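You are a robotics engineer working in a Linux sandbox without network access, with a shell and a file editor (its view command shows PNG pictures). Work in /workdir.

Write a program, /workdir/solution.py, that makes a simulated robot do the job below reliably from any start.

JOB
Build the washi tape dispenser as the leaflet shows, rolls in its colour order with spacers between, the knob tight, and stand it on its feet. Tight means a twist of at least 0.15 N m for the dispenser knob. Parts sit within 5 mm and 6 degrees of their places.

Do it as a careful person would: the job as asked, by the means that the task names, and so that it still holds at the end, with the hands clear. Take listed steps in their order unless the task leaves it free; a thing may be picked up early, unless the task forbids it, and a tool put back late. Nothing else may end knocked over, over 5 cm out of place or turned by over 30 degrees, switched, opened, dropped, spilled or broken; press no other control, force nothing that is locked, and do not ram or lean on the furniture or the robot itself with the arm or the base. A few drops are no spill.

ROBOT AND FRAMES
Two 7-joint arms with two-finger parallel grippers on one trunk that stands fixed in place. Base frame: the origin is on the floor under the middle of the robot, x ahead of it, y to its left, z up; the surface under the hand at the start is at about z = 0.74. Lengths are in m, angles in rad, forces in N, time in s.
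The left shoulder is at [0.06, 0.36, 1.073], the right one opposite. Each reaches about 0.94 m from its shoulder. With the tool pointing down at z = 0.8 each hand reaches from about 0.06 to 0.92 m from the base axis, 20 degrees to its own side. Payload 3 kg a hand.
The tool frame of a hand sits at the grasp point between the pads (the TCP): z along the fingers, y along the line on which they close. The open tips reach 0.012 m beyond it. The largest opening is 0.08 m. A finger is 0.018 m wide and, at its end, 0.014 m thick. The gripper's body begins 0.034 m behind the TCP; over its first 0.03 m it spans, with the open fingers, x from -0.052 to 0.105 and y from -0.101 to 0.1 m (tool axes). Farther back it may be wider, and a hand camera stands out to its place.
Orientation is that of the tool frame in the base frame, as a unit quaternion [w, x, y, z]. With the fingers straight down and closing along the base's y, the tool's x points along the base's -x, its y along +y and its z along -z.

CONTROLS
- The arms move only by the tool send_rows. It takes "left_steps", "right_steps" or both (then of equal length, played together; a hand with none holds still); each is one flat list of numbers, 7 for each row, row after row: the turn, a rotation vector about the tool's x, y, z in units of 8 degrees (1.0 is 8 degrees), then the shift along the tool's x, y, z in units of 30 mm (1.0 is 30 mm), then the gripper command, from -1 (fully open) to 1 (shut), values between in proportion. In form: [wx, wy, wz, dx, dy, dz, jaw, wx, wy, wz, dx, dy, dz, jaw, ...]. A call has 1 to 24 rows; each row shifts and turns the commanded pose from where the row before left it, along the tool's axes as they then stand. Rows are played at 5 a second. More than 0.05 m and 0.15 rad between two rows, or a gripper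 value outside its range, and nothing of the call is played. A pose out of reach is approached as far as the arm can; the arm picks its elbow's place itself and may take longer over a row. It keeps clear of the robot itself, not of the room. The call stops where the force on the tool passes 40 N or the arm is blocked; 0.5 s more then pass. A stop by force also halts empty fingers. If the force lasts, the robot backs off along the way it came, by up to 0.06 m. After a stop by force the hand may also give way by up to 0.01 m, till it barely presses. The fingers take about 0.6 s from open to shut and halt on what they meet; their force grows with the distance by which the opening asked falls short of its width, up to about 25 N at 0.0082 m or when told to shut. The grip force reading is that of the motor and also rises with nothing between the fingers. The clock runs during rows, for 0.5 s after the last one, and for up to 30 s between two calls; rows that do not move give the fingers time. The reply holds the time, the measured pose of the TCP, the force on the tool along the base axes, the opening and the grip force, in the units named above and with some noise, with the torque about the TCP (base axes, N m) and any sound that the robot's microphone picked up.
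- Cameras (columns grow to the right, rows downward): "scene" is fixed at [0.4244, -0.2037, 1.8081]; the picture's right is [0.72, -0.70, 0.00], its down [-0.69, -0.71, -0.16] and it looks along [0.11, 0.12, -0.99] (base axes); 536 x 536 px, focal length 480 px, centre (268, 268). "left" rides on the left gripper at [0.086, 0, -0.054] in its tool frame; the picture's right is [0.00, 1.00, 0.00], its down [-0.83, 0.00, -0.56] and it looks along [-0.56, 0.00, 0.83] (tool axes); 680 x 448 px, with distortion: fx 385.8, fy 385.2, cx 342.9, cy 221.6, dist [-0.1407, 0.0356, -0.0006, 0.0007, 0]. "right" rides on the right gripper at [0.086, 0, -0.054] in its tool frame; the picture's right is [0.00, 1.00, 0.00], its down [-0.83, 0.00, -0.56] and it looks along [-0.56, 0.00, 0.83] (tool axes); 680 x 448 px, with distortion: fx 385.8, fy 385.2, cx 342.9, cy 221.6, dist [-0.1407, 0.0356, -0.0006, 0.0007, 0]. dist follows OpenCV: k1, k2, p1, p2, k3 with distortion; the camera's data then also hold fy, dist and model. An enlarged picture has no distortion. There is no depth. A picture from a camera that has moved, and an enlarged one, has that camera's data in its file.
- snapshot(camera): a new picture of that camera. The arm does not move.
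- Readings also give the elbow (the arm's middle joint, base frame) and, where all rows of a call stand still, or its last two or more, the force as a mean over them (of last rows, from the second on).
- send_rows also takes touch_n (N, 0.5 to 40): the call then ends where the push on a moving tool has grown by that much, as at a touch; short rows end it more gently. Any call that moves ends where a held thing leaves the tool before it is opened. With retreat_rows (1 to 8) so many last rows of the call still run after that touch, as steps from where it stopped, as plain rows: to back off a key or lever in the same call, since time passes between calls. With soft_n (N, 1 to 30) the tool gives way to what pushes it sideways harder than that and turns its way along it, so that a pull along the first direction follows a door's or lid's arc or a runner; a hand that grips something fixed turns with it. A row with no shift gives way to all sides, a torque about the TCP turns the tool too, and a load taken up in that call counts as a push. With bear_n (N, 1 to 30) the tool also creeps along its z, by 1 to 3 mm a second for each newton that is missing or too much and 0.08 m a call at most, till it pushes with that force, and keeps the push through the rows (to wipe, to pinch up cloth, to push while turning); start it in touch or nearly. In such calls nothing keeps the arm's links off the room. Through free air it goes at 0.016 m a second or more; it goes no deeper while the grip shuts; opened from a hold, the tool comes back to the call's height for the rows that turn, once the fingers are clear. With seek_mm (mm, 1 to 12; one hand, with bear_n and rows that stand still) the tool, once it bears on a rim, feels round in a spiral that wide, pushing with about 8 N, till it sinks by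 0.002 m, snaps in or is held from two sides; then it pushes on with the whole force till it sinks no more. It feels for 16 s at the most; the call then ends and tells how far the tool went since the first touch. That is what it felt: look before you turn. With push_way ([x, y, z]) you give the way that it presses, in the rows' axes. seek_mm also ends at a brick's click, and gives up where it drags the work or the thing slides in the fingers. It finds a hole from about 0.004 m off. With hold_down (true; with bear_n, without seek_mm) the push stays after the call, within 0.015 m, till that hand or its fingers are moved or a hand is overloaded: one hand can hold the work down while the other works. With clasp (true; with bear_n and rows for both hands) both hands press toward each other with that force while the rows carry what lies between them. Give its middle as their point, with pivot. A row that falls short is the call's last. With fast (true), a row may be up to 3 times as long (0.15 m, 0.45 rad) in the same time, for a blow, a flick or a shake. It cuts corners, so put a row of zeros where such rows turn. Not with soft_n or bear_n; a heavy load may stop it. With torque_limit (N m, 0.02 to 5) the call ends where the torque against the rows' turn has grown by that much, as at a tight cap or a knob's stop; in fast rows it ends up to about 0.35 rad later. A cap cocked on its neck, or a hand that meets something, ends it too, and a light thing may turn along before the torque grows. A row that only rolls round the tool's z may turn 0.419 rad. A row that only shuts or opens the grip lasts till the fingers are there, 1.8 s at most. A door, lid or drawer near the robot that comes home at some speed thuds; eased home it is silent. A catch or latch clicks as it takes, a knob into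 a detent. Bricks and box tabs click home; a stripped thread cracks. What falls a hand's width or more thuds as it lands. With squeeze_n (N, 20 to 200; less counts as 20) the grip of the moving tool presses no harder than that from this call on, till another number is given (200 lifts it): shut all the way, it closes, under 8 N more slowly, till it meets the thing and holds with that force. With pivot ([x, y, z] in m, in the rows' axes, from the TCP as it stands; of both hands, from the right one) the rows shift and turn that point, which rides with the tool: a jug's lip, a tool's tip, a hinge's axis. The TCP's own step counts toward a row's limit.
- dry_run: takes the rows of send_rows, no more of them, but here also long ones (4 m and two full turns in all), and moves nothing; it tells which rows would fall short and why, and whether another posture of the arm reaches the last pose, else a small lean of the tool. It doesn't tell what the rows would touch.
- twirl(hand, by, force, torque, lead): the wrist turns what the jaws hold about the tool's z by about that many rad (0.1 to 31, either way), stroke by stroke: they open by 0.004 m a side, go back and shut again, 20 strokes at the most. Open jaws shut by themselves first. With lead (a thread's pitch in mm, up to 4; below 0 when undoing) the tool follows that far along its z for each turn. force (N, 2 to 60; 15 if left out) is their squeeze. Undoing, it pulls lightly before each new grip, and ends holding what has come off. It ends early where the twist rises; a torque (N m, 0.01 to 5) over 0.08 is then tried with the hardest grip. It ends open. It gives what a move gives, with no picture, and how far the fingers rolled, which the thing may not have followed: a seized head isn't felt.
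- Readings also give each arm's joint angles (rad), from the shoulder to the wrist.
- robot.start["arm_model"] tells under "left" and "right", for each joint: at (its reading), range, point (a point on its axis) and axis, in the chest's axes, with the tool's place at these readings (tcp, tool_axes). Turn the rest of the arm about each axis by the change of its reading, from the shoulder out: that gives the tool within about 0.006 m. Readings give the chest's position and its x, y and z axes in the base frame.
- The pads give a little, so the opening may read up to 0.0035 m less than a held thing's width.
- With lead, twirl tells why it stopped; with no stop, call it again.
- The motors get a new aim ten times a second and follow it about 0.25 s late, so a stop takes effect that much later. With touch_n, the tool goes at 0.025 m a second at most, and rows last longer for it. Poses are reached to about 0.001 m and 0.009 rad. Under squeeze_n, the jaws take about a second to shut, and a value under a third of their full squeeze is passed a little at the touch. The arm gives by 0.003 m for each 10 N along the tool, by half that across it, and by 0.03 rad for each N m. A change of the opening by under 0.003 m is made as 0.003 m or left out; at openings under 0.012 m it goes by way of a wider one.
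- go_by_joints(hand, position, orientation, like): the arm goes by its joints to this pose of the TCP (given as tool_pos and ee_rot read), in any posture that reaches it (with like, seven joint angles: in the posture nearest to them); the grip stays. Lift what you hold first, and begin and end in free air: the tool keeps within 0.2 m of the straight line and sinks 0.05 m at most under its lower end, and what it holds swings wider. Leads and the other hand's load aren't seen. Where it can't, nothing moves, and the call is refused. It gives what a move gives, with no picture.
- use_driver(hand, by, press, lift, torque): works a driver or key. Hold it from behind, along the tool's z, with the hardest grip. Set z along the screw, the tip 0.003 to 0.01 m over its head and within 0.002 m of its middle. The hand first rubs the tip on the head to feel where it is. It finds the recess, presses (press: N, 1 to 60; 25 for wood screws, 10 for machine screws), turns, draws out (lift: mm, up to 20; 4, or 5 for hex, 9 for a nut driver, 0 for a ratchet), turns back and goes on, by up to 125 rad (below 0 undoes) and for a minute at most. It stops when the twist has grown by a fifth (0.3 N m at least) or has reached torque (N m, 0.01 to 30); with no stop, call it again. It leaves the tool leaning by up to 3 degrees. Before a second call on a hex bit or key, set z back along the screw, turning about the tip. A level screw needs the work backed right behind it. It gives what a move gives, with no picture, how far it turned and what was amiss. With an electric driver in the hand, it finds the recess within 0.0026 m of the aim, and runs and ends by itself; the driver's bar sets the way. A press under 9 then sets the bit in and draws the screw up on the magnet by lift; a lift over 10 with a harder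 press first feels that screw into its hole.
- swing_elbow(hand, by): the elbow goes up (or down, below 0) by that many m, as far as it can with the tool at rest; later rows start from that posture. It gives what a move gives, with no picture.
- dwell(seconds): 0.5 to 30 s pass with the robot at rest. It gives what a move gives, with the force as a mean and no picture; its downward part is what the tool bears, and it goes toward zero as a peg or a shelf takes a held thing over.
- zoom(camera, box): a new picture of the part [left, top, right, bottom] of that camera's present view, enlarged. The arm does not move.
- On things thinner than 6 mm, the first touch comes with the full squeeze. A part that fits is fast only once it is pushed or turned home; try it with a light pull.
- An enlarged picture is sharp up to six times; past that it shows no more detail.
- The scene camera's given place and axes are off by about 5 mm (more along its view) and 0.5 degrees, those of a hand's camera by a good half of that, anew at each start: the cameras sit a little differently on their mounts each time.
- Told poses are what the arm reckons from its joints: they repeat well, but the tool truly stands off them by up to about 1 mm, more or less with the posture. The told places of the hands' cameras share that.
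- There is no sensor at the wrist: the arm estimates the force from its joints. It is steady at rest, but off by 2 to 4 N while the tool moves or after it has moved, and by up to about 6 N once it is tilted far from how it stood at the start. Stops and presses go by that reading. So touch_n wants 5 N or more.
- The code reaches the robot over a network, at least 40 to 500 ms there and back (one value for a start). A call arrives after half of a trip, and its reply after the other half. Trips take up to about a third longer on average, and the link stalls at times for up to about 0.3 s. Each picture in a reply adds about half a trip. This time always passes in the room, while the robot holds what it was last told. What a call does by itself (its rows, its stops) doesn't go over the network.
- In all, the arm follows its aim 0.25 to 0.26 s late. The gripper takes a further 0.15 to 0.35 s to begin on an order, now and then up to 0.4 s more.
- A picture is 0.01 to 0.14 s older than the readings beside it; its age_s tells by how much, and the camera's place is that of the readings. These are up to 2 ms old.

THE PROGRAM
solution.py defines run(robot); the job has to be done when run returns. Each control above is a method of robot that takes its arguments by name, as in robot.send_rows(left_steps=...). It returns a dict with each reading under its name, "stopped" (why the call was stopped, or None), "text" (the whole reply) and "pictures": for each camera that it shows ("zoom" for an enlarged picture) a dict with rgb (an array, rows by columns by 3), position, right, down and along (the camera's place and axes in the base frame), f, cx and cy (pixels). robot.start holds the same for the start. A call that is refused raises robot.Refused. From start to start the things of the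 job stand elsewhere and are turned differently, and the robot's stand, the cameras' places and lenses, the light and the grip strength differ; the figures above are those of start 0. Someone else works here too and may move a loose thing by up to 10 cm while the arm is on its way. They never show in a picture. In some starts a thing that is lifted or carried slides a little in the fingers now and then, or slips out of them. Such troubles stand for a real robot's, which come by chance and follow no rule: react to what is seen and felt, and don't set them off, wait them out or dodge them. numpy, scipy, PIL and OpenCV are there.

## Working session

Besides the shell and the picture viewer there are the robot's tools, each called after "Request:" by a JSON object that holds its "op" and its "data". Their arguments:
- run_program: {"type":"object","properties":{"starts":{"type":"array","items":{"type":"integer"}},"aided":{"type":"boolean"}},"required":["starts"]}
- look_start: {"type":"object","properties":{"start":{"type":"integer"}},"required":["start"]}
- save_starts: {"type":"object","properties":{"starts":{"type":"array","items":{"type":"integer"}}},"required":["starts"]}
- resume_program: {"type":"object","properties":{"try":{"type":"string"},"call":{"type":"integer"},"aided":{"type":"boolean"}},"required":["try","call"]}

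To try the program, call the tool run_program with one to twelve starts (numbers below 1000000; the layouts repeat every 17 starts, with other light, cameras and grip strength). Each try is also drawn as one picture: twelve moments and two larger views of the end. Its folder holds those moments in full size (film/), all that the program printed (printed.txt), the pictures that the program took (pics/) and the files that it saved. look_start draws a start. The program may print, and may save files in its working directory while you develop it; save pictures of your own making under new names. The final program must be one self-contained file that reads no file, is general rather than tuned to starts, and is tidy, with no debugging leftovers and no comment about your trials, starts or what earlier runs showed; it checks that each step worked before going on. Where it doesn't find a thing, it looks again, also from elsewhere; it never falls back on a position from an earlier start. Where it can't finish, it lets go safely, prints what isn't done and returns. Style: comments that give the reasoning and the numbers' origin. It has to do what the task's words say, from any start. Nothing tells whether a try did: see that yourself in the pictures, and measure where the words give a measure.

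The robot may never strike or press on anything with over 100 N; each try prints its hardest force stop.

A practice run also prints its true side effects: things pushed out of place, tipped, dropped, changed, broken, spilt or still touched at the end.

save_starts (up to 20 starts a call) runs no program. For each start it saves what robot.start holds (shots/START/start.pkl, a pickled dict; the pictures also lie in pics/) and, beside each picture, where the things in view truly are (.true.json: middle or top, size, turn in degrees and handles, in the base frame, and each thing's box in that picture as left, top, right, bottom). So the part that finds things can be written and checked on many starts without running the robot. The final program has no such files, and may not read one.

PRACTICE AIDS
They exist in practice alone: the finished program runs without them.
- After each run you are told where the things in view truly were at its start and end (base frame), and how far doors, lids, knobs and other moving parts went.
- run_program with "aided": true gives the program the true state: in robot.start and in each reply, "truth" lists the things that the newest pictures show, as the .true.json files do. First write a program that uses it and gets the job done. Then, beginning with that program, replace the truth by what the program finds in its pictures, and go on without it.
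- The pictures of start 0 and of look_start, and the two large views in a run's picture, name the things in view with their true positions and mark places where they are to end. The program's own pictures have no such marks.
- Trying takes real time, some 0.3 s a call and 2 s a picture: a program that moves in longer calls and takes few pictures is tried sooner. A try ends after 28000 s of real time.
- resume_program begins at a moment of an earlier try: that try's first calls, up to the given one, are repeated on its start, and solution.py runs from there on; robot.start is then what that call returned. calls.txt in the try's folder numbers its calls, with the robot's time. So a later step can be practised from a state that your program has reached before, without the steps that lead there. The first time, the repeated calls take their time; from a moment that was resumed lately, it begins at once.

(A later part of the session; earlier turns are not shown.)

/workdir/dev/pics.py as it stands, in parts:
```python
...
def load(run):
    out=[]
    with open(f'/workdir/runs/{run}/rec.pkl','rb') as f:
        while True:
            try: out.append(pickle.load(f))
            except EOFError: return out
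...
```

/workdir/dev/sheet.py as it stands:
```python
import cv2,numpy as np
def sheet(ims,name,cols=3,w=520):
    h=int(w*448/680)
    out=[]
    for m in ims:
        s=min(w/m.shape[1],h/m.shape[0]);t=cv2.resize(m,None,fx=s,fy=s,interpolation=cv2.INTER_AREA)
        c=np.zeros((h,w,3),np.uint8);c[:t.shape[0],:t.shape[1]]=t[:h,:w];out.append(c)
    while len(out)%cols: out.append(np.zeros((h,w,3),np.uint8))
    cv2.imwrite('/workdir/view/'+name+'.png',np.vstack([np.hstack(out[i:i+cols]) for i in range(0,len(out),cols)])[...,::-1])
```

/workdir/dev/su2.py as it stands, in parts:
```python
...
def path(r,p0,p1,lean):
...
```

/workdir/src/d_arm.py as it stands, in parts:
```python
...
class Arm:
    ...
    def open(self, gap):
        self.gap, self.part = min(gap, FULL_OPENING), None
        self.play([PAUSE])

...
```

Request:
{"op": "run_program", "data": {"starts": [0,1,2,3,4,6,7,8,9,10], "aided": true}}

```text
start 0: the program ran to its end; ended at 326 s after 192 calls; force stops 0; side effects: none; picture: runs/017_start0/film.png
truly, at the start (base frame, m): dispenser axle middle [0.788, -0.09, 0.808], turned -53.0 degrees; pink washi roll middle [0.731, 0.186, 0.751], turned -95.0 degrees; spacer disc middle [0.613, -0.286, 0.753], turned -90.0 degrees; orange washi roll middle [0.659, 0.273, 0.751], turned -95.0 degrees; spacer disc middle [0.612, -0.366, 0.753], turned -90.0 degrees; yellow washi roll middle [0.724, 0.107, 0.751], turned -95.0 degrees; spacer disc middle [0.612, -0.446, 0.753], turned -90.0 degrees; green washi roll middle [0.645, 0.114, 0.751], turned -95.0 degrees; spacer disc middle [0.693, -0.286, 0.753], turned -90.0 degrees; blue washi roll middle [0.738, 0.266, 0.751], turned -95.0 degrees; spacer disc middle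 [0.692, -0.366, 0.753], turned -90.0 degrees; purple washi roll middle [0.652, 0.193, 0.751], turned -95.0 degrees; tape rail middle [0.817, 0.229, 0.809], turned -95.0 degrees; dispenser side middle [0.774, -0.362, 0.756], turned 180.0 degrees; dispenser knob middle [0.809, 0.134, 0.753], turned -95.0 degrees; green spacer tray middle [0.694, -0.366, 0.746], turned -90.0 degrees
truly, at the end (base frame, m): dispenser axle middle [0.634, -0.054, 0.808], turned -100.0 degrees; pink washi roll middle [0.711, 0.142, 0.76], turned -104.0 degrees; spacer disc middle [0.612, -0.285, 0.753], turned -90.0 degrees; orange washi roll middle [0.659, 0.273, 0.751], turned -95.0 degrees; spacer disc middle [0.612, -0.366, 0.753], turned -90.0 degrees; yellow washi roll middle [0.724, 0.107, 0.751], turned -95.0 degrees; spacer disc middle [0.612, -0.446, 0.753], turned -90.0 degrees; green washi roll middle [0.641, 0.044, 0.754], turned -91.0 degrees; spacer disc middle [0.667, -0.196, 0.741], turned -98.0 degrees; blue washi roll middle [0.738, 0.266, 0.751], turned -95.0 degrees; spacer disc middle [0.694, -0.332, 0.751], turned -92.0 degrees; purple washi roll middle [0.654, -0.007, 0.752], turned 111.0 degrees; tape rail middle [0.808, 0.212, 0.82], turned -96.0 degrees; dispenser side middle [0.775, -0.362, 0.756], turned 180.0 degrees; dispenser knob middle [0.81, 0.134, 0.753], turned -95.0 degrees; grey tape tray middle [0.733, 0.186, 0.757], turned -95.0 degrees
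DROP pink roll row 8/13 calls 54-62 z 760.0 tilt 24 from axle 206 ground 0.744
DROP spacer 1 row 9/14 calls 72-78 z 741.0 tilt 0 from axle 143 ground 0.74
DROP green roll row 8/13 calls 88-92 z 754.0 tilt 20 from axle 98 ground 0.74
DROP spacer 2 not seen
DROP side row 5/10 calls 121-129 z 756.0 tilt 0 from axle 334 ground 0.744
DROP spacer 3 row 6/11 calls 138-146 z 751.0 tilt 12 from axle 282 ground 0.744
DROP knob row 4/9 calls 156-164 z 753.0 tilt 0 from axle 249 ground 0.744
DROP purple roll row 14/17 calls 173-175 z 752.0 tilt 168 from axle 48 ground 0.74
DROP rail row 3/8 calls 184-192 z 820.0 tilt 22 from axle 311 ground 0.744

start 1: the program ran to its end; ended at 323 s after 179 calls; force stops 0; side effects: none; picture: runs/017_start1/film.png
truly, at the start (base frame, m): dispenser axle middle [0.556, 0.09, 0.808], turned 51.0 degrees; pink washi roll middle [0.586, 0.367, 0.751], turned -85.0 degrees; spacer disc middle [0.529, -0.088, 0.753], turned -96.0 degrees; orange washi roll middle [0.499, 0.44, 0.751], turned -85.0 degrees; spacer disc middle [0.521, -0.167, 0.753], turned -96.0 degrees; yellow washi roll middle [0.593, 0.288, 0.751], turned -85.0 degrees; spacer disc middle [0.513, -0.247, 0.753], turned -96.0 degrees; green washi roll middle [0.514, 0.28, 0.751], turned -85.0 degrees; spacer disc middle [0.609, -0.096, 0.753], turned -96.0 degrees; blue washi roll middle [0.579, 0.447, 0.751], turned -85.0 degrees; spacer disc middle [0.601, -0.175, 0.753], turned -96.0 degrees; purple washi roll middle [0.506, 0.36, 0.751], turned -85.0 degrees; tape rail middle [0.663, 0.425, 0.809], turned -85.0 degrees; dispenser side middle [0.683, -0.179, 0.756], turned 174.0 degrees; dispenser knob middle [0.672, 0.33, 0.753], turned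 -85.0 degrees; grey tape tray middle [0.588, 0.368, 0.757], turned -85.0 degrees
truly, at the end (base frame, m): dispenser axle middle [0.578, 0.094, 0.808], turned -91.0 degrees; pink washi roll middle [0.591, 0.286, 0.766], turned -93.0 degrees; spacer disc middle [0.601, -0.009, 0.741], turned 113.0 degrees; orange washi roll middle [0.499, 0.44, 0.751], turned -85.0 degrees; spacer disc middle [0.58, 0.036, 0.747], turned -82.0 degrees; yellow washi roll middle [0.593, 0.288, 0.751], turned -85.0 degrees; spacer disc middle [0.513, -0.247, 0.753], turned -96.0 degrees; green washi roll middle [0.517, 0.281, 0.751], turned -85.0 degrees; spacer disc middle [0.605, 0.052, 0.747], turned 23.0 degrees; blue washi roll middle [0.579, 0.447, 0.751], turned -85.0 degrees; spacer disc middle [0.601, -0.175, 0.753], turned -96.0 degrees; purple washi roll middle [0.506, 0.362, 0.751], turned -84.0 degrees; tape rail middle [0.489, 0.061, 0.747], turned 173.0 degrees; dispenser side middle [0.684, -0.178, 0.756], turned 174.0 degrees; dispenser knob middle [0.627, 0.198, 0.749], turned -126.0 degrees; grey tape tray middle [0.588, 0.368, 0.757], turned -85.0 degrees
DROP pink roll row 9/14 calls 54-62 z 766.0 tilt 0 from axle 190 ground 0.744
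DROP spacer 1 row 12/16 calls 72-76 z 741.0 tilt 180 from axle 104 ground 0.74
DROP green roll row 4/9 calls 86-94 z 751.0 tilt 0 from axle 200 ground 0.744
DROP spacer 2 row 9/14 calls 104-106 z 747.0 tilt 167 from axle 45 ground 0.74
DROP side row 3/8 calls 115-123 z 756.0 tilt 0 from axle 289 ground 0.744
DROP spacer 3 row 13/18 calls 132-134 z 747.0 tilt 13 from axle 61 ground 0.74
DROP knob row 13/18 calls 144-148 z 749.0 tilt 0 from axle 108 ground 0.74
DROP purple roll row 7/12 calls 157-165 z 751.0 tilt 0 from axle 280 ground 0.744
DROP rail row 16/21 calls 175-179 z 747.0 tilt 90 from axle 109 ground 0.74

start 2: the program ran to its end; ended at 339 s after 170 calls; force stops 0; side effects: none; picture: runs/017_start2/film.png
truly, at the start (base frame, m): dispenser axle middle [0.572, -0.013, 0.808], turned 11.0 degrees; pink washi roll middle [0.606, 0.262, 0.751], turned -85.0 degrees; spacer disc middle [0.536, -0.197, 0.753], turned -88.0 degrees; orange washi roll middle [0.52, 0.335, 0.751], turned -85.0 degrees; spacer disc middle [0.539, -0.277, 0.753], turned -88.0 degrees; yellow washi roll middle [0.613, 0.182, 0.751], turned -85.0 degrees; spacer disc middle [0.542, -0.357, 0.753], turned -88.0 degrees; green washi roll middle [0.534, 0.176, 0.751], turned -85.0 degrees; spacer disc middle [0.616, -0.195, 0.753], turned -88.0 degrees; blue washi roll middle [0.6, 0.342, 0.751], turned -85.0 degrees; spacer disc middle [0.619, -0.275, 0.753], turned -88.0 degrees; purple washi roll middle [0.527, 0.255, 0.751], turned -85.0 degrees; tape rail middle [0.684, 0.319, 0.809], turned -85.0 degrees; dispenser side middle [0.701, -0.267, 0.756], turned -178.0 degrees; dispenser knob middle [0.692, 0.224, 0.753], turned -85.0 degrees; green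 spacer tray middle [0.621, -0.275, 0.746], turned -88.0 degrees
truly, at the end (base frame, m): dispenser axle middle [0.596, -0.007, 0.808], turned -98.0 degrees; pink washi roll middle [0.583, 0.052, 0.747], turned 165.0 degrees; spacer disc middle [0.529, -0.182, 0.752], turned -98.0 degrees; orange washi roll middle [0.52, 0.335, 0.751], turned -85.0 degrees; spacer disc middle [0.478, 0.118, 0.749], turned -75.0 degrees; yellow washi roll middle [0.613, 0.182, 0.751], turned -85.0 degrees; spacer disc middle [0.542, -0.357, 0.753], turned -88.0 degrees; green washi roll middle [0.6, 0.031, 0.761], turned -81.0 degrees; blue washi roll middle [0.6, 0.342, 0.751], turned -85.0 degrees; spacer disc middle [0.619, -0.275, 0.753], turned -88.0 degrees; purple washi roll middle [0.557, 0.155, 0.751], turned -94.0 degrees; tape rail middle [0.583, 0.104, 0.747], turned -70.0 degrees; dispenser knob middle [0.664, 0.146, 0.758], turned -118.0 degrees; grey tape tray middle [0.608, 0.262, 0.757], turned -85.0 degrees; green spacer tray middle [0.621, -0.275, 0.746], turned -88.0 degrees; dispenser leaflet middle [0.91, 0.084, 0.873], turned -91.0 degrees
DROP pink roll row 14/18 calls 54-56 z 747.0 tilt 180 from axle 64 ground 0.74
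DROP spacer 1 row 6/11 calls 66-74 z 752.0 tilt 17 from axle 193 ground 0.744
DROP green roll row 12/17 calls 84-86 z 761.0 tilt 11 from axle 37 ground 0.74
DROP spacer 2 row 14/16 calls 96-98 z 852.0 tilt 37 from axle 3 ground 0.74
DROP side row 19/20 calls 107-109 z 866.0 tilt 39 from axle 16 ground 0.74
DROP spacer 3 row 17/19 calls 119-121 z 753.0 tilt 152 from axle 88 ground 0.74
DROP knob row 11/16 calls 130-138 z 758.0 tilt 20 from axle 162 ground 0.744
DROP purple roll row 9/14 calls 147-155 z 751.0 tilt 0 from axle 170 ground 0.744
DROP rail row 14/19 calls 164-170 z 747.0 tilt 90 from axle 113 ground 0.74

start 3: the program ran to its end; ended at 279 s after 180 calls; force stops 0; side effects: none; picture: runs/017_start3/film.png
truly, at the start (base frame, m): dispenser axle middle [0.724, 0.018, 0.808], turned -32.0 degrees; pink washi roll middle [0.698, 0.225, 0.751], turned -90.0 degrees; spacer disc middle [0.634, -0.233, 0.753], turned -94.0 degrees; orange washi roll middle [0.618, 0.305, 0.751], turned -90.0 degrees; spacer disc middle [0.629, -0.313, 0.753], turned -94.0 degrees; yellow washi roll middle [0.698, 0.145, 0.751], turned -90.0 degrees; spacer disc middle [0.624, -0.392, 0.753], turned -94.0 degrees; green washi roll middle [0.618, 0.145, 0.751], turned -90.0 degrees; spacer disc middle [0.714, -0.238, 0.753], turned -94.0 degrees; blue washi roll middle [0.698, 0.305, 0.751], turned -90.0 degrees; spacer disc middle [0.709, -0.318, 0.753], turned -94.0 degrees; purple washi roll middle [0.618, 0.225, 0.751], turned -90.0 degrees; tape rail middle [0.78, 0.275, 0.809], turned -90.0 degrees; dispenser side middle [0.791, -0.319, 0.756], turned 176.0 degrees; dispenser knob middle [0.78, 0.18, 0.753], turned -90.0 degrees; green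 spacer tray middle [0.711, -0.318, 0.746], turned -94.0 degrees
truly, at the end (base frame, m): dispenser axle middle [0.637, -0.045, 0.808], turned -99.0 degrees; spacer disc middle [0.637, -0.232, 0.753], turned -94.0 degrees; orange washi roll middle [0.618, 0.305, 0.751], turned -90.0 degrees; spacer disc middle [0.609, 0.027, 0.741], turned 169.0 degrees; yellow washi roll middle [0.698, 0.145, 0.751], turned -90.0 degrees; spacer disc middle [0.624, -0.392, 0.753], turned -94.0 degrees; green washi roll middle [0.619, 0.144, 0.751], turned -90.0 degrees; spacer disc middle [0.72, 0.006, 0.741], turned 24.0 degrees; spacer disc middle [0.709, -0.318, 0.753], turned -94.0 degrees; purple washi roll middle [0.619, 0.227, 0.751], turned -90.0 degrees; tape rail middle [0.691, 0.058, 0.754], turned 160.0 degrees; dispenser side middle [0.702, -0.169, 0.753], turned -125.0 degrees; dispenser knob middle [0.738, 0.111, 0.753], turned -120.0 degrees; grey tape tray middle [0.7, 0.225, 0.757], turned -90.0 degrees; green spacer tray middle [0.711, -0.318, 0.746], turned -94.0 degrees; dispenser leaflet middle [1.031, -0.057, 0.873], turned -70.0 degrees
DROP pink roll row 17/18 calls 53-55 z 857.0 tilt 33 from axle 6 ground 0.74
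DROP spacer 1 not seen
DROP green roll row 6/11 calls 84-92 z 751.0 tilt 0 from axle 191 ground 0.744
DROP spacer 2 row 13/16 calls 103-105 z 741.0 tilt 180 from axle 85 ground 0.74
DROP side row 12/17 calls 115-121 z 753.0 tilt 18 from axle 134 ground 0.74
DROP spacer 3 row 17/18 calls 131-133 z 741.0 tilt 180 from axle 83 ground 0.74
DROP knob row 10/15 calls 142-150 z 753.0 tilt 0 from axle 178 ground 0.744
DROP purple roll row 3/8 calls 159-167 z 751.0 tilt 0 from axle 274 ground 0.744
DROP rail row 12/17 calls 176-180 z 754.0 tilt 98 from axle 110 ground 0.74

start 4: the program ran to its end; ended at 315 s after 191 calls; force stops 0; side effects: none; picture: runs/017_start4/film.png
truly, at the start (base frame, m): dispenser axle middle [0.747, 0.001, 0.808], turned -6.0 degrees; pink washi roll middle [0.709, 0.261, 0.751], turned -108.0 degrees; spacer disc middle [0.634, -0.18, 0.753], turned -91.0 degrees; orange washi roll middle [0.657, 0.362, 0.751], turned -108.0 degrees; spacer disc middle [0.633, -0.26, 0.753], turned -91.0 degrees; yellow washi roll middle [0.684, 0.185, 0.751], turned -108.0 degrees; spacer disc middle [0.632, -0.34, 0.753], turned -91.0 degrees; green washi roll middle [0.608, 0.21, 0.751], turned -108.0 degrees; spacer disc middle [0.714, -0.181, 0.753], turned -91.0 degrees; blue washi roll middle [0.733, 0.337, 0.751], turned -108.0 degrees; spacer disc middle [0.713, -0.261, 0.753], turned -91.0 degrees; purple washi roll middle [0.632, 0.286, 0.751], turned -108.0 degrees; tape rail middle [0.802, 0.284, 0.809], turned -108.0 degrees; dispenser side middle [0.795, -0.257, 0.756], turned 179.0 degrees; dispenser knob middle [0.773, 0.193, 0.753], turned -108.0 degrees; grey tape tray middle [0.71, 0.261, 0.757], turned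 -108.0 degrees
truly, at the end (base frame, m): dispenser axle middle [0.669, -0.002, 0.808], turned -95.0 degrees; pink washi roll middle [0.708, 0.262, 0.751], turned -108.0 degrees; spacer disc middle [0.64, -0.159, 0.752], turned -84.0 degrees; orange washi roll middle [0.657, 0.362, 0.751], turned -108.0 degrees; spacer disc middle [0.635, -0.258, 0.753], turned -91.0 degrees; yellow washi roll middle [0.684, 0.185, 0.751], turned -108.0 degrees; spacer disc middle [0.632, -0.34, 0.753], turned -91.0 degrees; green washi roll middle [0.635, 0.118, 0.747], turned -103.0 degrees; spacer disc middle [0.713, -0.182, 0.753], turned -91.0 degrees; blue washi roll middle [0.733, 0.337, 0.751], turned -108.0 degrees; spacer disc middle [0.713, -0.261, 0.753], turned -91.0 degrees; purple washi roll middle [0.671, 0.088, 0.747], turned -124.0 degrees; tape rail middle [0.804, 0.266, 0.819], turned -109.0 degrees; dispenser side middle [0.797, -0.26, 0.756], turned 179.0 degrees; dispenser knob middle [0.685, -0.051, 0.749], turned 142.0 degrees; grey tape tray middle [0.71, 0.261, 0.757], turned -108.0 degrees
DROP pink roll row 3/8 calls 52-60 z 751.0 tilt 0 from axle 264 ground 0.744
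DROP spacer 1 row 8/13 calls 70-78 z 752.0 tilt 15 from axle 164 ground 0.744
DROP green roll row 9/14 calls 88-94 z 753.0 tilt 17 from axle 130 ground 0.74
DROP spacer 2 not seen
DROP side row 4/9 calls 123-131 z 756.0 tilt 0 from axle 284 ground 0.744
DROP spacer 3 not seen
DROP knob row 18/19 calls 160-162 z 749.0 tilt 0 from axle 51 ground 0.74
DROP purple roll row 12/17 calls 172-174 z 747.0 tilt 0 from axle 89 ground 0.74
DROP rail row 3/8 calls 183-191 z 819.0 tilt 21 from axle 293 ground 0.744

start 6: the program ran to its end; ended at 310 s after 188 calls; force stops 0; side effects: none; picture: runs/017_start6/film.png
truly, at the start (base frame, m): dispenser axle middle [0.612, -0.158, 0.808], turned 50.0 degrees; pink washi roll middle [0.6, 0.15, 0.751], turned -91.0 degrees; spacer disc middle [0.524, -0.291, 0.753], turned -89.0 degrees; orange washi roll middle [0.522, 0.232, 0.751], turned -91.0 degrees; spacer disc middle [0.526, -0.371, 0.753], turned -89.0 degrees; yellow washi roll middle [0.598, 0.07, 0.751], turned -91.0 degrees; spacer disc middle [0.528, -0.451, 0.753], turned -89.0 degrees; green washi roll middle [0.518, 0.072, 0.751], turned -91.0 degrees; spacer disc middle [0.604, -0.289, 0.753], turned -89.0 degrees; blue washi roll middle [0.602, 0.23, 0.751], turned -91.0 degrees; spacer disc middle [0.606, -0.369, 0.753], turned -89.0 degrees; purple washi roll middle [0.52, 0.152, 0.751], turned -91.0 degrees; tape rail middle [0.683, 0.198, 0.809], turned -91.0 degrees; dispenser side middle [0.688, -0.363, 0.756], turned -179.0 degrees; dispenser knob middle [0.681, 0.103, 0.753], turned -91.0 degrees; grey tape tray middle [0.602, 0.15, 0.757], turned -91.0 degrees
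truly, at the end (base frame, m): dispenser axle middle [0.592, -0.108, 0.808], turned -106.0 degrees; pink washi roll middle [0.61, -0.113, 0.857], turned -129.0 degrees; spacer disc middle [0.524, -0.291, 0.753], turned -88.0 degrees; spacer disc middle [0.526, -0.371, 0.753], turned -89.0 degrees; yellow washi roll middle [0.598, 0.07, 0.751], turned -91.0 degrees; spacer disc middle [0.528, -0.451, 0.753], turned -89.0 degrees; green washi roll middle [0.519, 0.071, 0.751], turned -91.0 degrees; spacer disc middle [0.605, -0.2, 0.741], turned -145.0 degrees; spacer disc middle [0.615, -0.312, 0.751], turned -80.0 degrees; purple washi roll middle [0.584, -0.06, 0.752], turned -105.0 degrees; tape rail middle [0.403, -0.086, 0.746], turned -7.0 degrees; dispenser side middle [0.685, -0.361, 0.756], turned -179.0 degrees; dispenser knob middle [0.769, -0.171, 0.749], turned 122.0 degrees; green spacer tray middle [0.608, -0.369, 0.746], turned -89.0 degrees; grey tape tray middle [0.602, 0.15, 0.757], turned -91.0 degrees
DROP pink roll row 16/18 calls 55-57 z 857.0 tilt 33 from axle 6 ground 0.74
DROP spacer 1 row 9/14 calls 66-68 z 741.0 tilt 0 from axle 91 ground 0.74
DROP green roll row 3/8 calls 78-86 z 751.0 tilt 0 from axle 199 ground 0.744
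DROP spacer 2 not seen
DROP side row 7/12 calls 115-123 z 756.0 tilt 0 from axle 264 ground 0.744
DROP spacer 3 row 9/14 calls 132-140 z 751.0 tilt 14 from axle 203 ground 0.744
DROP knob row 19/23 calls 151-159 z 749.0 tilt 0 from axle 175 ground 0.74
DROP purple roll row 13/18 calls 169-171 z 752.0 tilt 13 from axle 53 ground 0.74
DROP rail row 15/20 calls 180-188 z 746.0 tilt 90 from axle 204 ground 0.74

start 7: the program ran to its end; ended at 277 s after 184 calls; force stops 0; side effects: none; picture: runs/017_start7/film.png
truly, at the start (base frame, m): dispenser axle middle [0.72, 0.031, 0.808], turned 158.0 degrees; pink washi roll middle [0.704, 0.26, 0.751], turned -84.0 degrees; spacer disc middle [0.606, -0.187, 0.753], turned -90.0 degrees; orange washi roll middle [0.617, 0.331, 0.751], turned -84.0 degrees; spacer disc middle [0.606, -0.267, 0.753], turned -90.0 degrees; yellow washi roll middle [0.713, 0.181, 0.751], turned -84.0 degrees; spacer disc middle [0.606, -0.347, 0.753], turned -90.0 degrees; green washi roll middle [0.633, 0.172, 0.751], turned -84.0 degrees; spacer disc middle [0.686, -0.187, 0.753], turned -90.0 degrees; blue washi roll middle [0.696, 0.34, 0.751], turned -84.0 degrees; spacer disc middle [0.686, -0.267, 0.753], turned -90.0 degrees; purple washi roll middle [0.625, 0.252, 0.751], turned -84.0 degrees; tape rail middle [0.781, 0.318, 0.809], turned -84.0 degrees; dispenser side middle [0.768, -0.262, 0.756], turned -180.0 degrees; dispenser knob middle [0.791, 0.224, 0.753], turned -84.0 degrees; green spacer tray middle [0.688, -0.267, 0.746], turned -90.0 degrees
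truly, at the end (base frame, m): dispenser axle middle [0.668, -0.005, 0.808], turned -95.0 degrees; pink washi roll middle [0.692, 0.075, 0.747], turned -106.0 degrees; spacer disc middle [0.595, -0.171, 0.752], turned -87.0 degrees; orange washi roll middle [0.617, 0.331, 0.751], turned -84.0 degrees; spacer disc middle [0.606, -0.267, 0.753], turned -90.0 degrees; yellow washi roll middle [0.713, 0.181, 0.751], turned -84.0 degrees; spacer disc middle [0.606, -0.347, 0.753], turned -90.0 degrees; green washi roll middle [0.686, -0.002, 0.857], turned -72.0 degrees; spacer disc middle [0.687, -0.184, 0.753], turned -89.0 degrees; blue washi roll middle [0.696, 0.34, 0.751], turned -84.0 degrees; spacer disc middle [0.688, -0.234, 0.751], turned -87.0 degrees; purple washi roll middle [0.628, 0.25, 0.751], turned -84.0 degrees; tape rail middle [0.795, 0.318, 0.819], turned -74.0 degrees; dispenser side middle [0.695, -0.081, 0.744], turned -121.0 degrees; dispenser knob middle [0.791, 0.225, 0.753], turned -84.0 degrees; grey tape tray middle [0.706, 0.26, 0.757], turned -84.0 degrees
DROP pink roll row 11/16 calls 52-54 z 747.0 tilt 0 from axle 80 ground 0.74
DROP spacer 1 not seen
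DROP green roll row 14/16 calls 84-86 z 857.0 tilt 33 from axle 5 ground 0.74
DROP spacer 2 row 5/10 calls 96-104 z 752.0 tilt 16 from axle 188 ground 0.744
DROP side row 14/19 calls 113-115 z 744.0 tilt 0 from axle 78 ground 0.74
DROP spacer 3 row 8/13 calls 124-132 z 751.0 tilt 12 from axle 230 ground 0.744
DROP knob row 5/10 calls 142-150 z 753.0 tilt 0 from axle 254 ground 0.744
DROP purple roll row 6/11 calls 159-167 z 751.0 tilt 0 from axle 260 ground 0.744
DROP rail row 6/11 calls 176-184 z 819.0 tilt 17 from axle 342 ground 0.744

start 8: the program ran to its end; ended at 283 s after 176 calls; force stops 0; side effects: none; picture: runs/017_start8/film.png
truly, at the start (base frame, m): dispenser axle middle [0.776, -0.058, 0.808], turned -32.0 degrees; pink washi roll middle [0.707, 0.215, 0.751], turned -92.0 degrees; spacer disc middle [0.617, -0.231, 0.753], turned -97.0 degrees; orange washi roll middle [0.63, 0.297, 0.751], turned -92.0 degrees; spacer disc middle [0.608, -0.311, 0.753], turned -97.0 degrees; yellow washi roll middle [0.705, 0.135, 0.751], turned -92.0 degrees; spacer disc middle [0.598, -0.39, 0.753], turned -97.0 degrees; green washi roll middle [0.625, 0.137, 0.751], turned -92.0 degrees; spacer disc middle [0.697, -0.241, 0.753], turned -97.0 degrees; blue washi roll middle [0.71, 0.295, 0.751], turned -92.0 degrees; spacer disc middle [0.687, -0.32, 0.753], turned -97.0 degrees; purple washi roll middle [0.627, 0.217, 0.751], turned -92.0 degrees; tape rail middle [0.791, 0.262, 0.809], turned -92.0 degrees; dispenser side middle [0.769, -0.325, 0.756], turned 173.0 degrees; dispenser knob middle [0.788, 0.167, 0.753], turned -92.0 degrees; green spacer tray middle [0.689, -0.32, 0.746], turned -97.0 degrees
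truly, at the end (base frame, m): dispenser axle middle [0.638, -0.053, 0.808], turned -100.0 degrees; pink washi roll middle [0.707, 0.214, 0.751], turned -92.0 degrees; orange washi roll middle [0.63, 0.297, 0.751], turned -92.0 degrees; spacer disc middle [0.658, -0.136, 0.745], turned -77.0 degrees; yellow washi roll middle [0.705, 0.135, 0.751], turned -92.0 degrees; spacer disc middle [0.598, -0.39, 0.753], turned -97.0 degrees; green washi roll middle [0.633, 0.058, 0.747], turned -89.0 degrees; spacer disc middle [0.656, -0.101, 0.747], turned -100.0 degrees; blue washi roll middle [0.71, 0.295, 0.751], turned -92.0 degrees; spacer disc middle [0.687, -0.32, 0.753], turned -97.0 degrees; purple washi roll middle [0.65, -0.003, 0.747], turned -109.0 degrees; tape rail middle [0.703, 0.17, 0.751], turned -53.0 degrees; dispenser side middle [0.743, -0.253, 0.754], turned -168.0 degrees; dispenser knob middle [0.567, -0.135, 0.749], turned 159.0 degrees; grey tape tray middle [0.709, 0.215, 0.757], turned -92.0 degrees; green spacer tray middle [0.689, -0.32, 0.746], turned -97.0 degrees
DROP pink roll row 3/8 calls 54-63 z 751.0 tilt 0 from axle 274 ground 0.744
DROP spacer 1 row 13/16 calls 74-76 z 852.0 tilt 43 from axle 4 ground 0.74
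DROP green roll row 9/14 calls 85-89 z 747.0 tilt 0 from axle 113 ground 0.74
DROP spacer 2 row 10/15 calls 99-101 z 748.0 tilt 15 from axle 42 ground 0.74
DROP side row 9/14 calls 110-118 z 754.0 tilt 10 from axle 220 ground 0.744
DROP spacer 3 row 12/17 calls 127-129 z 745.0 tilt 9 from axle 70 ground 0.74
DROP knob row 19/22 calls 140-146 z 749.0 tilt 180 from axle 116 ground 0.74
DROP purple roll row 13/18 calls 156-158 z 747.0 tilt 0 from axle 51 ground 0.74
DROP rail row 9/14 calls 167-176 z 751.0 tilt 90 from axle 230 ground 0.744

start 9: the program ran to its end; ended at 260 s after 161 calls; force stops 0; side effects: none; picture: runs/017_start9/film.png
truly, at the start (base frame, m): dispenser axle middle [0.703, -0.059, 0.808], turned 26.0 degrees; pink washi roll middle [0.717, 0.283, 0.751], turned -96.0 degrees; spacer disc middle [0.612, -0.198, 0.753], turned -91.0 degrees; orange washi roll middle [0.645, 0.371, 0.751], turned -96.0 degrees; spacer disc middle [0.61, -0.278, 0.753], turned -91.0 degrees; yellow washi roll middle [0.709, 0.204, 0.751], turned -96.0 degrees; spacer disc middle [0.608, -0.358, 0.753], turned -91.0 degrees; green washi roll middle [0.629, 0.212, 0.751], turned -96.0 degrees; spacer disc middle [0.692, -0.199, 0.753], turned -91.0 degrees; blue washi roll middle [0.725, 0.363, 0.751], turned -96.0 degrees; spacer disc middle [0.69, -0.279, 0.753], turned -91.0 degrees; purple washi roll middle [0.637, 0.291, 0.751], turned -96.0 degrees; tape rail middle [0.804, 0.325, 0.809], turned -96.0 degrees; dispenser side middle [0.772, -0.276, 0.756], turned 179.0 degrees; dispenser knob middle [0.794, 0.23, 0.753], turned -96.0 degrees; grey tape tray middle [0.719, 0.283, 0.757], turned -96.0 degrees
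truly, at the end (base frame, m): dispenser axle middle [0.667, 0.002, 0.808], turned -95.0 degrees; pink washi roll middle [0.678, -0.002, 0.857], turned -121.0 degrees; spacer disc middle [0.669, -0.04, 0.747], turned 60.0 degrees; orange washi roll middle [0.645, 0.371, 0.751], turned -96.0 degrees; spacer disc middle [0.61, -0.278, 0.753], turned -91.0 degrees; yellow washi roll middle [0.709, 0.204, 0.751], turned -96.0 degrees; spacer disc middle [0.608, -0.358, 0.753], turned -91.0 degrees; green washi roll middle [0.651, 0.237, 0.751], turned -90.0 degrees; spacer disc middle [0.692, -0.197, 0.753], turned -91.0 degrees; blue washi roll middle [0.725, 0.363, 0.751], turned -96.0 degrees; spacer disc middle [0.674, -0.161, 0.755], turned -81.0 degrees; purple washi roll middle [0.637, 0.291, 0.751], turned -96.0 degrees; tape rail middle [0.613, -0.059, 0.752], turned -9.0 degrees; dispenser side middle [0.772, -0.278, 0.756], turned 179.0 degrees; dispenser knob middle [0.722, 0.101, 0.749], turned -137.0 degrees; grey tape tray middle [0.719, 0.283, 0.757], turned -96.0 degrees
DROP pink roll row 16/19 calls 55-57 z 857.0 tilt 33 from axle 6 ground 0.74
DROP spacer 1 not seen
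DROP green roll failed the fingers missed the part
DROP spacer 2 row 12/17 calls 94-96 z 747.0 tilt 167 from axle 45 ground 0.74
DROP side row 3/8 calls 105-113 z 756.0 tilt 0 from axle 296 ground 0.744
DROP spacer 3 row 10/15 calls 122-130 z 755.0 tilt 5 from axle 165 ground 0.744
DROP knob row 12/17 calls 140-144 z 749.0 tilt 0 from axle 106 ground 0.74
DROP purple roll failed the fingers met something on the way down
DROP rail row 17/21 calls 159-161 z 752.0 tilt 96 from axle 92 ground 0.74

start 10: the program ran to its end; ended at 321 s after 171 calls; force stops 0; side effects: none; picture: runs/017_start10/film.png
truly, at the start (base frame, m): dispenser axle middle [0.808, -0.005, 0.808], turned 63.0 degrees; pink washi roll middle [0.752, 0.255, 0.751], turned -93.0 degrees; spacer disc middle [0.652, -0.196, 0.753], turned -90.0 degrees; orange washi roll middle [0.676, 0.339, 0.751], turned -93.0 degrees; spacer disc middle [0.652, -0.276, 0.753], turned -90.0 degrees; yellow washi roll middle [0.747, 0.175, 0.751], turned -93.0 degrees; spacer disc middle [0.652, -0.356, 0.753], turned -90.0 degrees; green washi roll middle [0.667, 0.179, 0.751], turned -93.0 degrees; spacer disc middle [0.732, -0.196, 0.753], turned -90.0 degrees; blue washi roll middle [0.756, 0.335, 0.751], turned -93.0 degrees; spacer disc middle [0.732, -0.276, 0.753], turned -90.0 degrees; purple washi roll middle [0.672, 0.259, 0.751], turned -93.0 degrees; tape rail middle [0.836, 0.3, 0.809], turned -93.0 degrees; dispenser side middle [0.814, -0.272, 0.756], turned 180.0 degrees; dispenser knob middle [0.831, 0.205, 0.753], turned -93.0 degrees; grey tape tray middle [0.754, 0.255, 0.757], turned -93.0 degrees
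truly, at the end (base frame, m): dispenser axle middle [0.663, -0.005, 0.808], turned -92.0 degrees; pink washi roll middle [0.736, -0.01, 0.747], turned -76.0 degrees; spacer disc middle [0.652, -0.196, 0.753], turned -90.0 degrees; orange washi roll middle [0.676, 0.339, 0.751], turned -93.0 degrees; spacer disc middle [0.652, -0.276, 0.753], turned -90.0 degrees; yellow washi roll middle [0.747, 0.175, 0.751], turned -93.0 degrees; spacer disc middle [0.652, -0.356, 0.753], turned -90.0 degrees; green washi roll middle [0.673, 0.057, 0.747], turned -143.0 degrees; spacer disc middle [0.672, -0.002, 0.852], turned -115.0 degrees; blue washi roll middle [0.756, 0.335, 0.751], turned -93.0 degrees; spacer disc middle [0.731, -0.274, 0.753], turned -90.0 degrees; purple washi roll middle [0.676, 0.101, 0.747], turned -104.0 degrees; tape rail middle [0.628, 0.021, 0.755], turned -34.0 degrees; dispenser side middle [0.731, -0.128, 0.753], turned -123.0 degrees; dispenser knob middle [0.791, 0.145, 0.753], turned -115.0 degrees; green spacer tray middle [0.734, -0.276, 0.746], turned -90.0 degrees
DROP pink roll row 15/18 calls 55-57 z 747.0 tilt 180 from axle 60 ground 0.74
DROP spacer 1 row 15/16 calls 66-68 z 852.0 tilt 38 from axle 4 ground 0.74
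DROP green roll row 13/18 calls 78-80 z 747.0 tilt 0 from axle 61 ground 0.74
DROP spacer 2 not seen
DROP side row 12/17 calls 109-115 z 753.0 tilt 18 from axle 136 ground 0.74
DROP spacer 3 not seen
DROP knob row 9/14 calls 141-149 z 753.0 tilt 0 from axle 188 ground 0.744
DROP purple roll row 11/16 calls 158-160 z 747.0 tilt 0 from axle 104 ground 0.74
DROP rail row 15/20 calls 169-171 z 755.0 tilt 100 from axle 54 ground 0.74
```

```bash
cd /workdir && cat dev/pics.py && cat > dev/drops.py <<'E'
"""dev: the drops of run 017: (run, name, first call, last call, true centre, tilt)"""
import re,glob,sys,pickle,numpy as np,cv2
sys.path.insert(0,'/workdir/dev')
from pics import load
def drops(prefix='017'):
    for d in sorted(glob.glob(f'/workdir/runs/{prefix}_*')):
        for l in open(d+'/log.txt'):
            m=re.match(r'DROP (.*) row .* calls (\d+)-(\d+) z ([\d.]+) tilt (\d+) from axle (\d+)',l)
            if m: yield d.split('/')[-1],m[1],int(m[2]),int(m[3]),float(m[4]),int(m[5]),int(m[6])
if __name__=='__main__':
    ims=[];cache={}
    for run,name,a,b,z,tilt,r in drops():
        if not eval(sys.argv[1]): continue
        L=cache.setdefault(run,None) or load(run); cache={run:L}
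        n=[k for k in range(a,b+1) if L[k][0]=='snapshot'][int(sys.argv[2]) if len(sys.argv)>2 else -1]
        im=cv2.imdecode(list(L[n][2]['pictures'].values())[0]['rgb'],1)[...,::-1]
        im=np.ascontiguousarray(im[74:374,190:490]); cv2.putText(im,f"{run[9:]} {name} t{tilt} #{n}",(3,14),0,.45,(255,0,0),1); ims.append(im)
    while len(ims)%5: ims.append(0*ims[0])
    cv2.imwrite('/workdir/view/pics.png',np.vstack([np.hstack(ims[i:i+5]) for i in range(0,len(ims),5)]))
E
python dev/drops.py "name.startswith('sp')"
```

```text
"""dev: pics.py RUN a-b,c : sheet of recorded pictures"""
import sys,pickle,cv2,numpy as np
sys.path.insert(0,'/workdir/dev')
from sheet import sheet
def load(run):
    out=[]
    with open(f'/workdir/runs/{run}/rec.pkl','rb') as f:
        while True:
            try: out.append(pickle.load(f))
            except EOFError: return out
if __name__=='__main__':
    L=load(sys.argv[1]); rng=[tuple(map(int,w.split('-'))) for w in sys.argv[2].split(',')]
    ims=[]
    for n,(name,kw,r) in enumerate(L):
        if any(a[0]<=n<=a[-1] for a in rng):
            for k,p in r.get('pictures',{}).items():
                im=cv2.imdecode(p['rgb'],1); cv2.putText(im,f'{n} {k}',(5,22),0,.7,(0,0,0),4);cv2.putText(im,f'{n} {k}',(5,22),0,.7,(255,255,0),2); ims.append(im)
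    print(len(ims)); sheet(ims[:12],'pics',3 if len(ims)>4 else 2,600 if len(ims)>4 else 680)
```

View /workdir/view/pics.png

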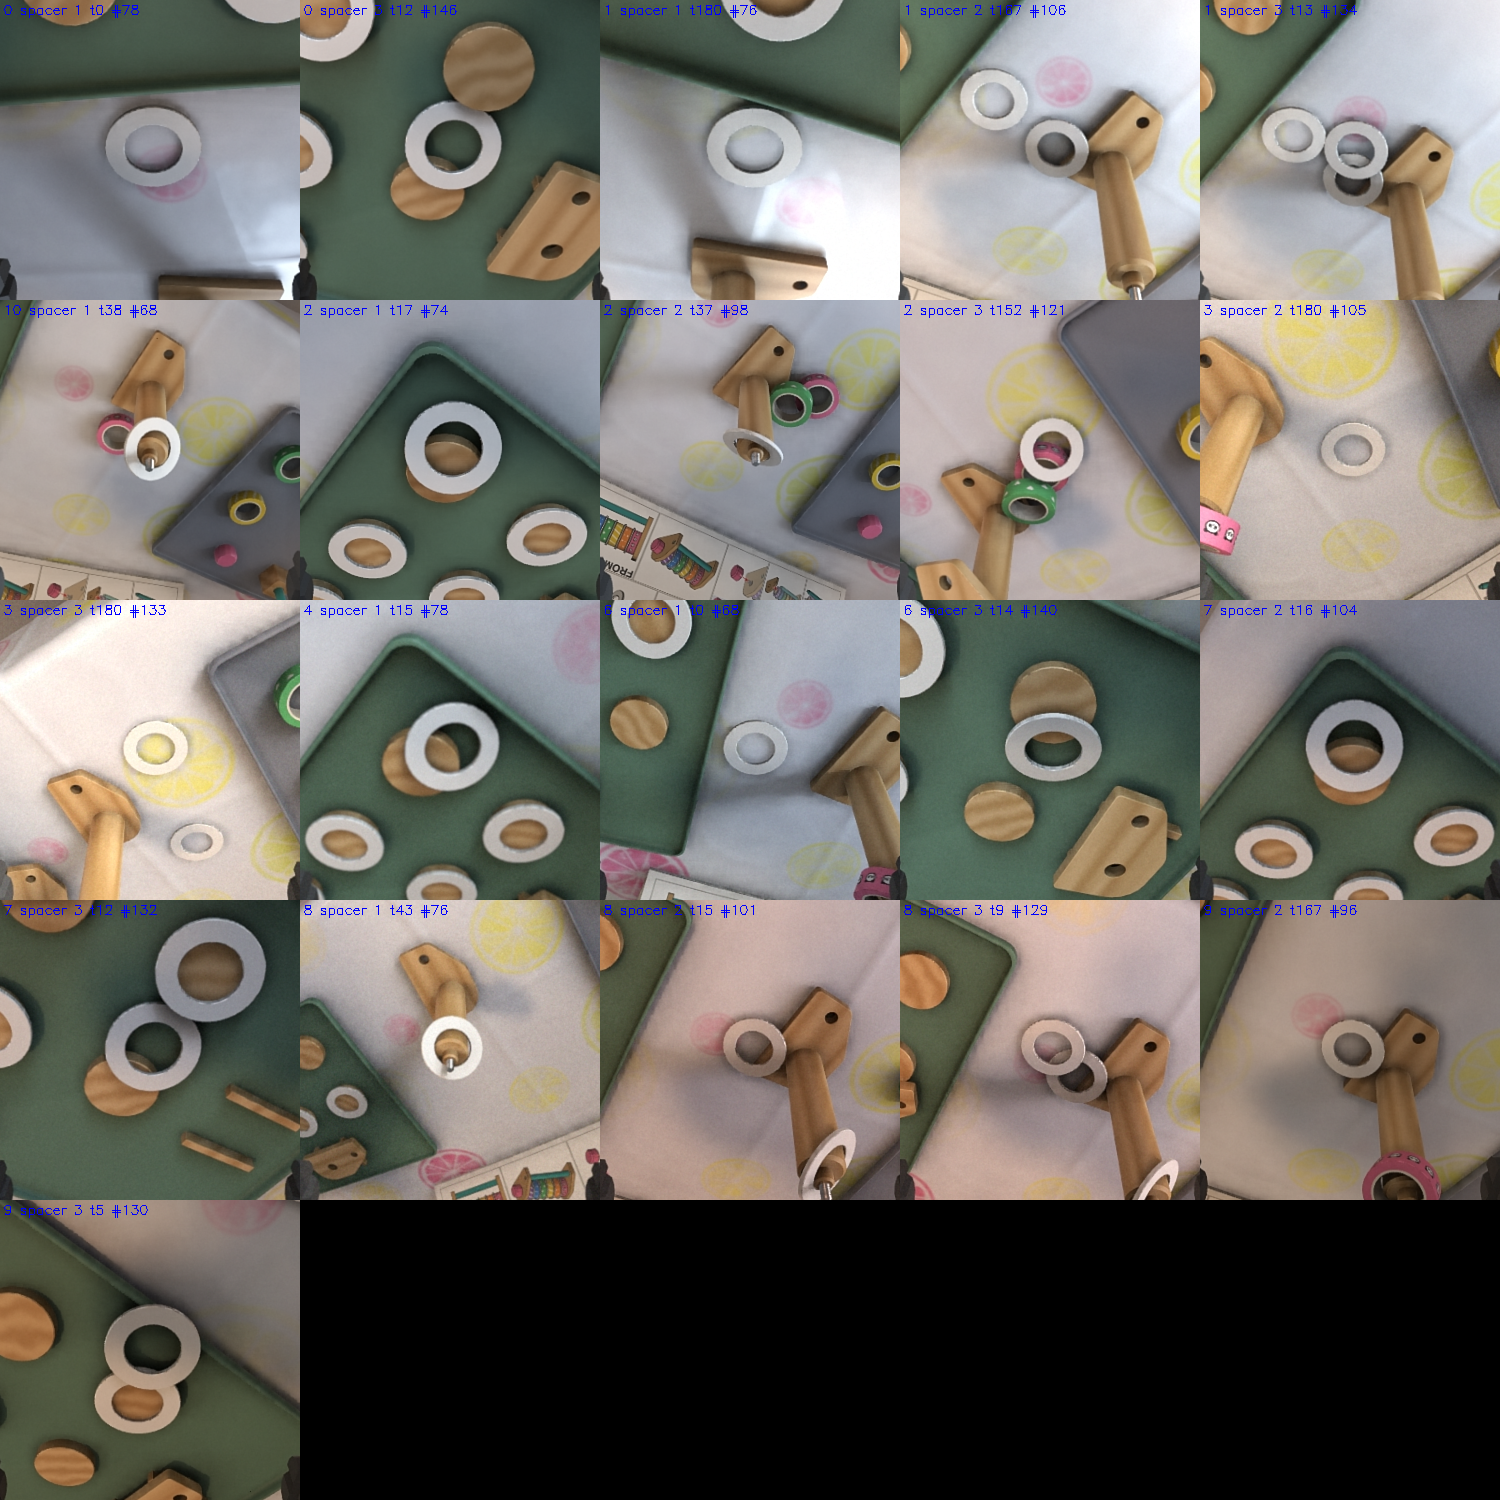

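```bash
cd /workdir
cat src/a_geometry.py; cat dev/su.py | head -60; cat dev/replay.py
```

```text
"""Builds the washi tape dispenser axle up, tightens its knob and stands it on its feet.

Every part is found by fitting its known outline to the pictures of the hand cameras. Before a
part goes on, both the part in the fingers and its seat are measured with the same camera, so
that slides in the grip, moved things and most of the arm's own error drop out.
"""
import contextlib
import copy
import functools
import itertools

import cv2
import numpy as np
from scipy.optimize import least_squares
from scipy.spatial.transform import Rotation

MM = 0.001
DEG = np.pi / 180
UP = np.array([0.0, 0.0, 1.0])
TABLE = 0.74  # given with the job


class Failure(Exception):
    """A step cannot be completed."""


class Retry(Exception):
    """One attempt at a step has come to nothing; things have to be looked at anew."""


# ---------------------------------------------------------------------------------- geometry

def frame(position=(0, 0, 0), rotation=np.eye(3)):
    pose = np.eye(4)
    pose[:3, :3], pose[:3, 3] = rotation, position
    return pose


def rotation_by(vector):
    return Rotation.from_rotvec(np.asarray(vector, float)).as_matrix()


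def rotation_vector(rotation):
    return Rotation.from_matrix(rotation).as_rotvec()


def inverse(pose):
    return frame(-pose[:3, :3].T @ pose[:3, 3], pose[:3, :3].T)


def apply(pose, points):
    return np.asarray(points) @ pose[:3, :3].T + pose[:3, 3]


def nudge(six):
    """The pose for a shift (first three numbers) and a rotation vector (last three)."""
    return frame(six[:3], rotation_by(six[3:]))


def offset(start, goal):
    """The six numbers that nudge one pose onto another."""
    step = inverse(start) @ goal
    return np.r_[step[:3, 3], rotation_vector(step[:3, :3])]


def upright(position, yaw=0.0):
    return frame(position, rotation_by(UP * yaw))


def standing(pose):
    """The pose on the table under this one."""
    return upright([*pose[:2, 3], TABLE], bearing(pose[:3, 0]))


def raised(pose, height):
    return frame(UP * height) @ pose


def turned(pose, point, vector):
    """The pose after a turn by a rotation vector about a point, both in the base frame."""
    return frame(point, rotation_by(vector)) @ frame(-np.asarray(point)) @ pose


def level(angle):
    return np.array([np.cos(angle), np.sin(angle), 0.0])


def bearing(vector):
    return np.arctan2(vector[1], vector[0])


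def wrap(angle):
    return (angle + np.pi) % (2 * np.pi) - np.pi


def span(a, b):
    """Distance on the table between two points."""
    return np.hypot(a[0] - b[0], a[1] - b[1])


def turn_onto(a, b):
    """The shortest rotation vector that takes the unit vector a to b."""
    axis = np.cross(a, b)
    sine = np.linalg.norm(axis)
    return axis / max(sine, 1e-9) * np.arctan2(sine, a @ b)


def discrepancy(a, b):
    """How far two poses differ (m); a turn counts by what it does at 0.1 m."""
    return (np.linalg.norm(a[:3, 3] - b[:3, 3])
            + 0.1 * np.linalg.norm(rotation_vector(a[:3, :3].T @ b[:3, :3])))


def tilt_of(pose):
    return np.arccos(np.clip(pose[2, 2], -1, 1))


def pointing_down(heading, lean=0.0, roll=0.0):
    """Tool axes with the camera looking toward the heading; lean swings the tips that way."""
    return (rotation_by(UP * heading) @ rotation_by([0, -lean, 0]) @ rotation_by([roll, 0, 0])
            @ np.diag([-1.0, 1.0, -1.0]))


def heading_of(tool):
    return bearing(tool[:3, 1]) - np.pi / 2


from base import *
s=pickle.load(open('/workdir/shots/0/start.pkl','rb'))
ch=Chain(s['arm_model']['right'],np.array(s['chest position']))
az=np.radians(28)
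def path(r,phi,lean,flip):
    ax=np.array([.06+r*np.cos(az),-.36+r*np.sin(az),.74]);d=az+np.radians(phi);t=np.array([np.cos(d),np.sin(d),0]);piv=ax+.03*t
    R=down(d,np.radians(lean))@(rot([0,0,np.pi]) if flip else np.eye(3));G=pose(R,ax+[0,0,.137])
    out=[]
    for a in np.radians(np.arange(0,91,15)):
        Q=rot(np.cross(UP,t)*a);out.append(pose(Q,piv-Q@piv)@G)
    return out
for flip in (0,):
  for lean in (45,60,72):
    for r in (.58,.66,.74):
        row=[]
        for phi in (-120,-105,-90,-75,-60,-45,45,60,75,90,105,120):
            Ts=path(r,phi,lean,flip);q=ch.q0.copy();yaw=28+phi+180*flip;yaw=(yaw+120)%360-120
            for f in(.25,.5,.75): q,_=ik(ch,pose(down(np.radians(yaw*f))@(rot([0,0,0])),Ts[0][:3,3]),q,8)
            m=9
            for T in Ts:
                q,e=ik(ch,T,q,25);m=min(m,(q-ch.lim[:,0]).min(),(ch.lim[:,1]-q).min(),q[3]-.48) if e<.001 else -1
                if m<0:break
            row.append(m)
        print(flip,lean,r,np.round(row,2))
"""dev: replays a recorded run offline with the solution that made it (or the current sources) and shows fits.
usage: replay.py RUN filter(comma list of caller names or call numbers a-b) [cur] """
import sys,glob,re,os,io,contextlib
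run_name=sys.argv[1]; want=sys.argv[2].split(',') if len(sys.argv)>2 else []
cur='cur' in sys.argv[3:]
if cur: src=''.join(open(f).read() for f in sorted(glob.glob('/workdir/src/[a-z]_*.py')))
else: src=open(f'/workdir/runs/{run_name}/solution.py').read()
open('/tmp/rep.py','w').write(src)
exec(compile(src,'/tmp/rep.py','exec'))
sys.path.insert(0,'/workdir/dev')
from sheet import sheet
lib=open('/workdir/dev/lib.py').read(); exec(lib[lib.index('def overlay'):])
log=_load(f'/workdir/runs/{run_name}/rec.pkl')
_R[0]=_Recorder(None,log,10**6)
buf=io.StringIO()
try:
    with contextlib.redirect_stdout(sys.stdout if 'v' in sys.argv[3:] else buf): _run(_R[0])
except SystemExit as e: print(e)
rng=[tuple(map(int,w.split('-'))) for w in want if w[0].isdigit()]; names=[w for w in want if not w[0].isdigit()]
ims=[]
for n,caller,view,shape,fit,bl in _FITS:
    if names and caller not in names: continue
    if rng and not any(r[0]<=n<=r[-1] for r in rng): continue
    view.blockers=bl
    im=crop(view,shape,fit); cv2.putText(im,f'{n} {caller}',(5,im.shape[0]-8),0,.6,(0,0,0),4);cv2.putText(im,f'{n} {caller}',(5,im.shape[0]-8),0,.6,(255,255,0),1); ims.append(im)
print(len(ims),'fits')
if ims: sheet(ims[:12],'rep',3 if len(ims)>4 else 2,600)
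```

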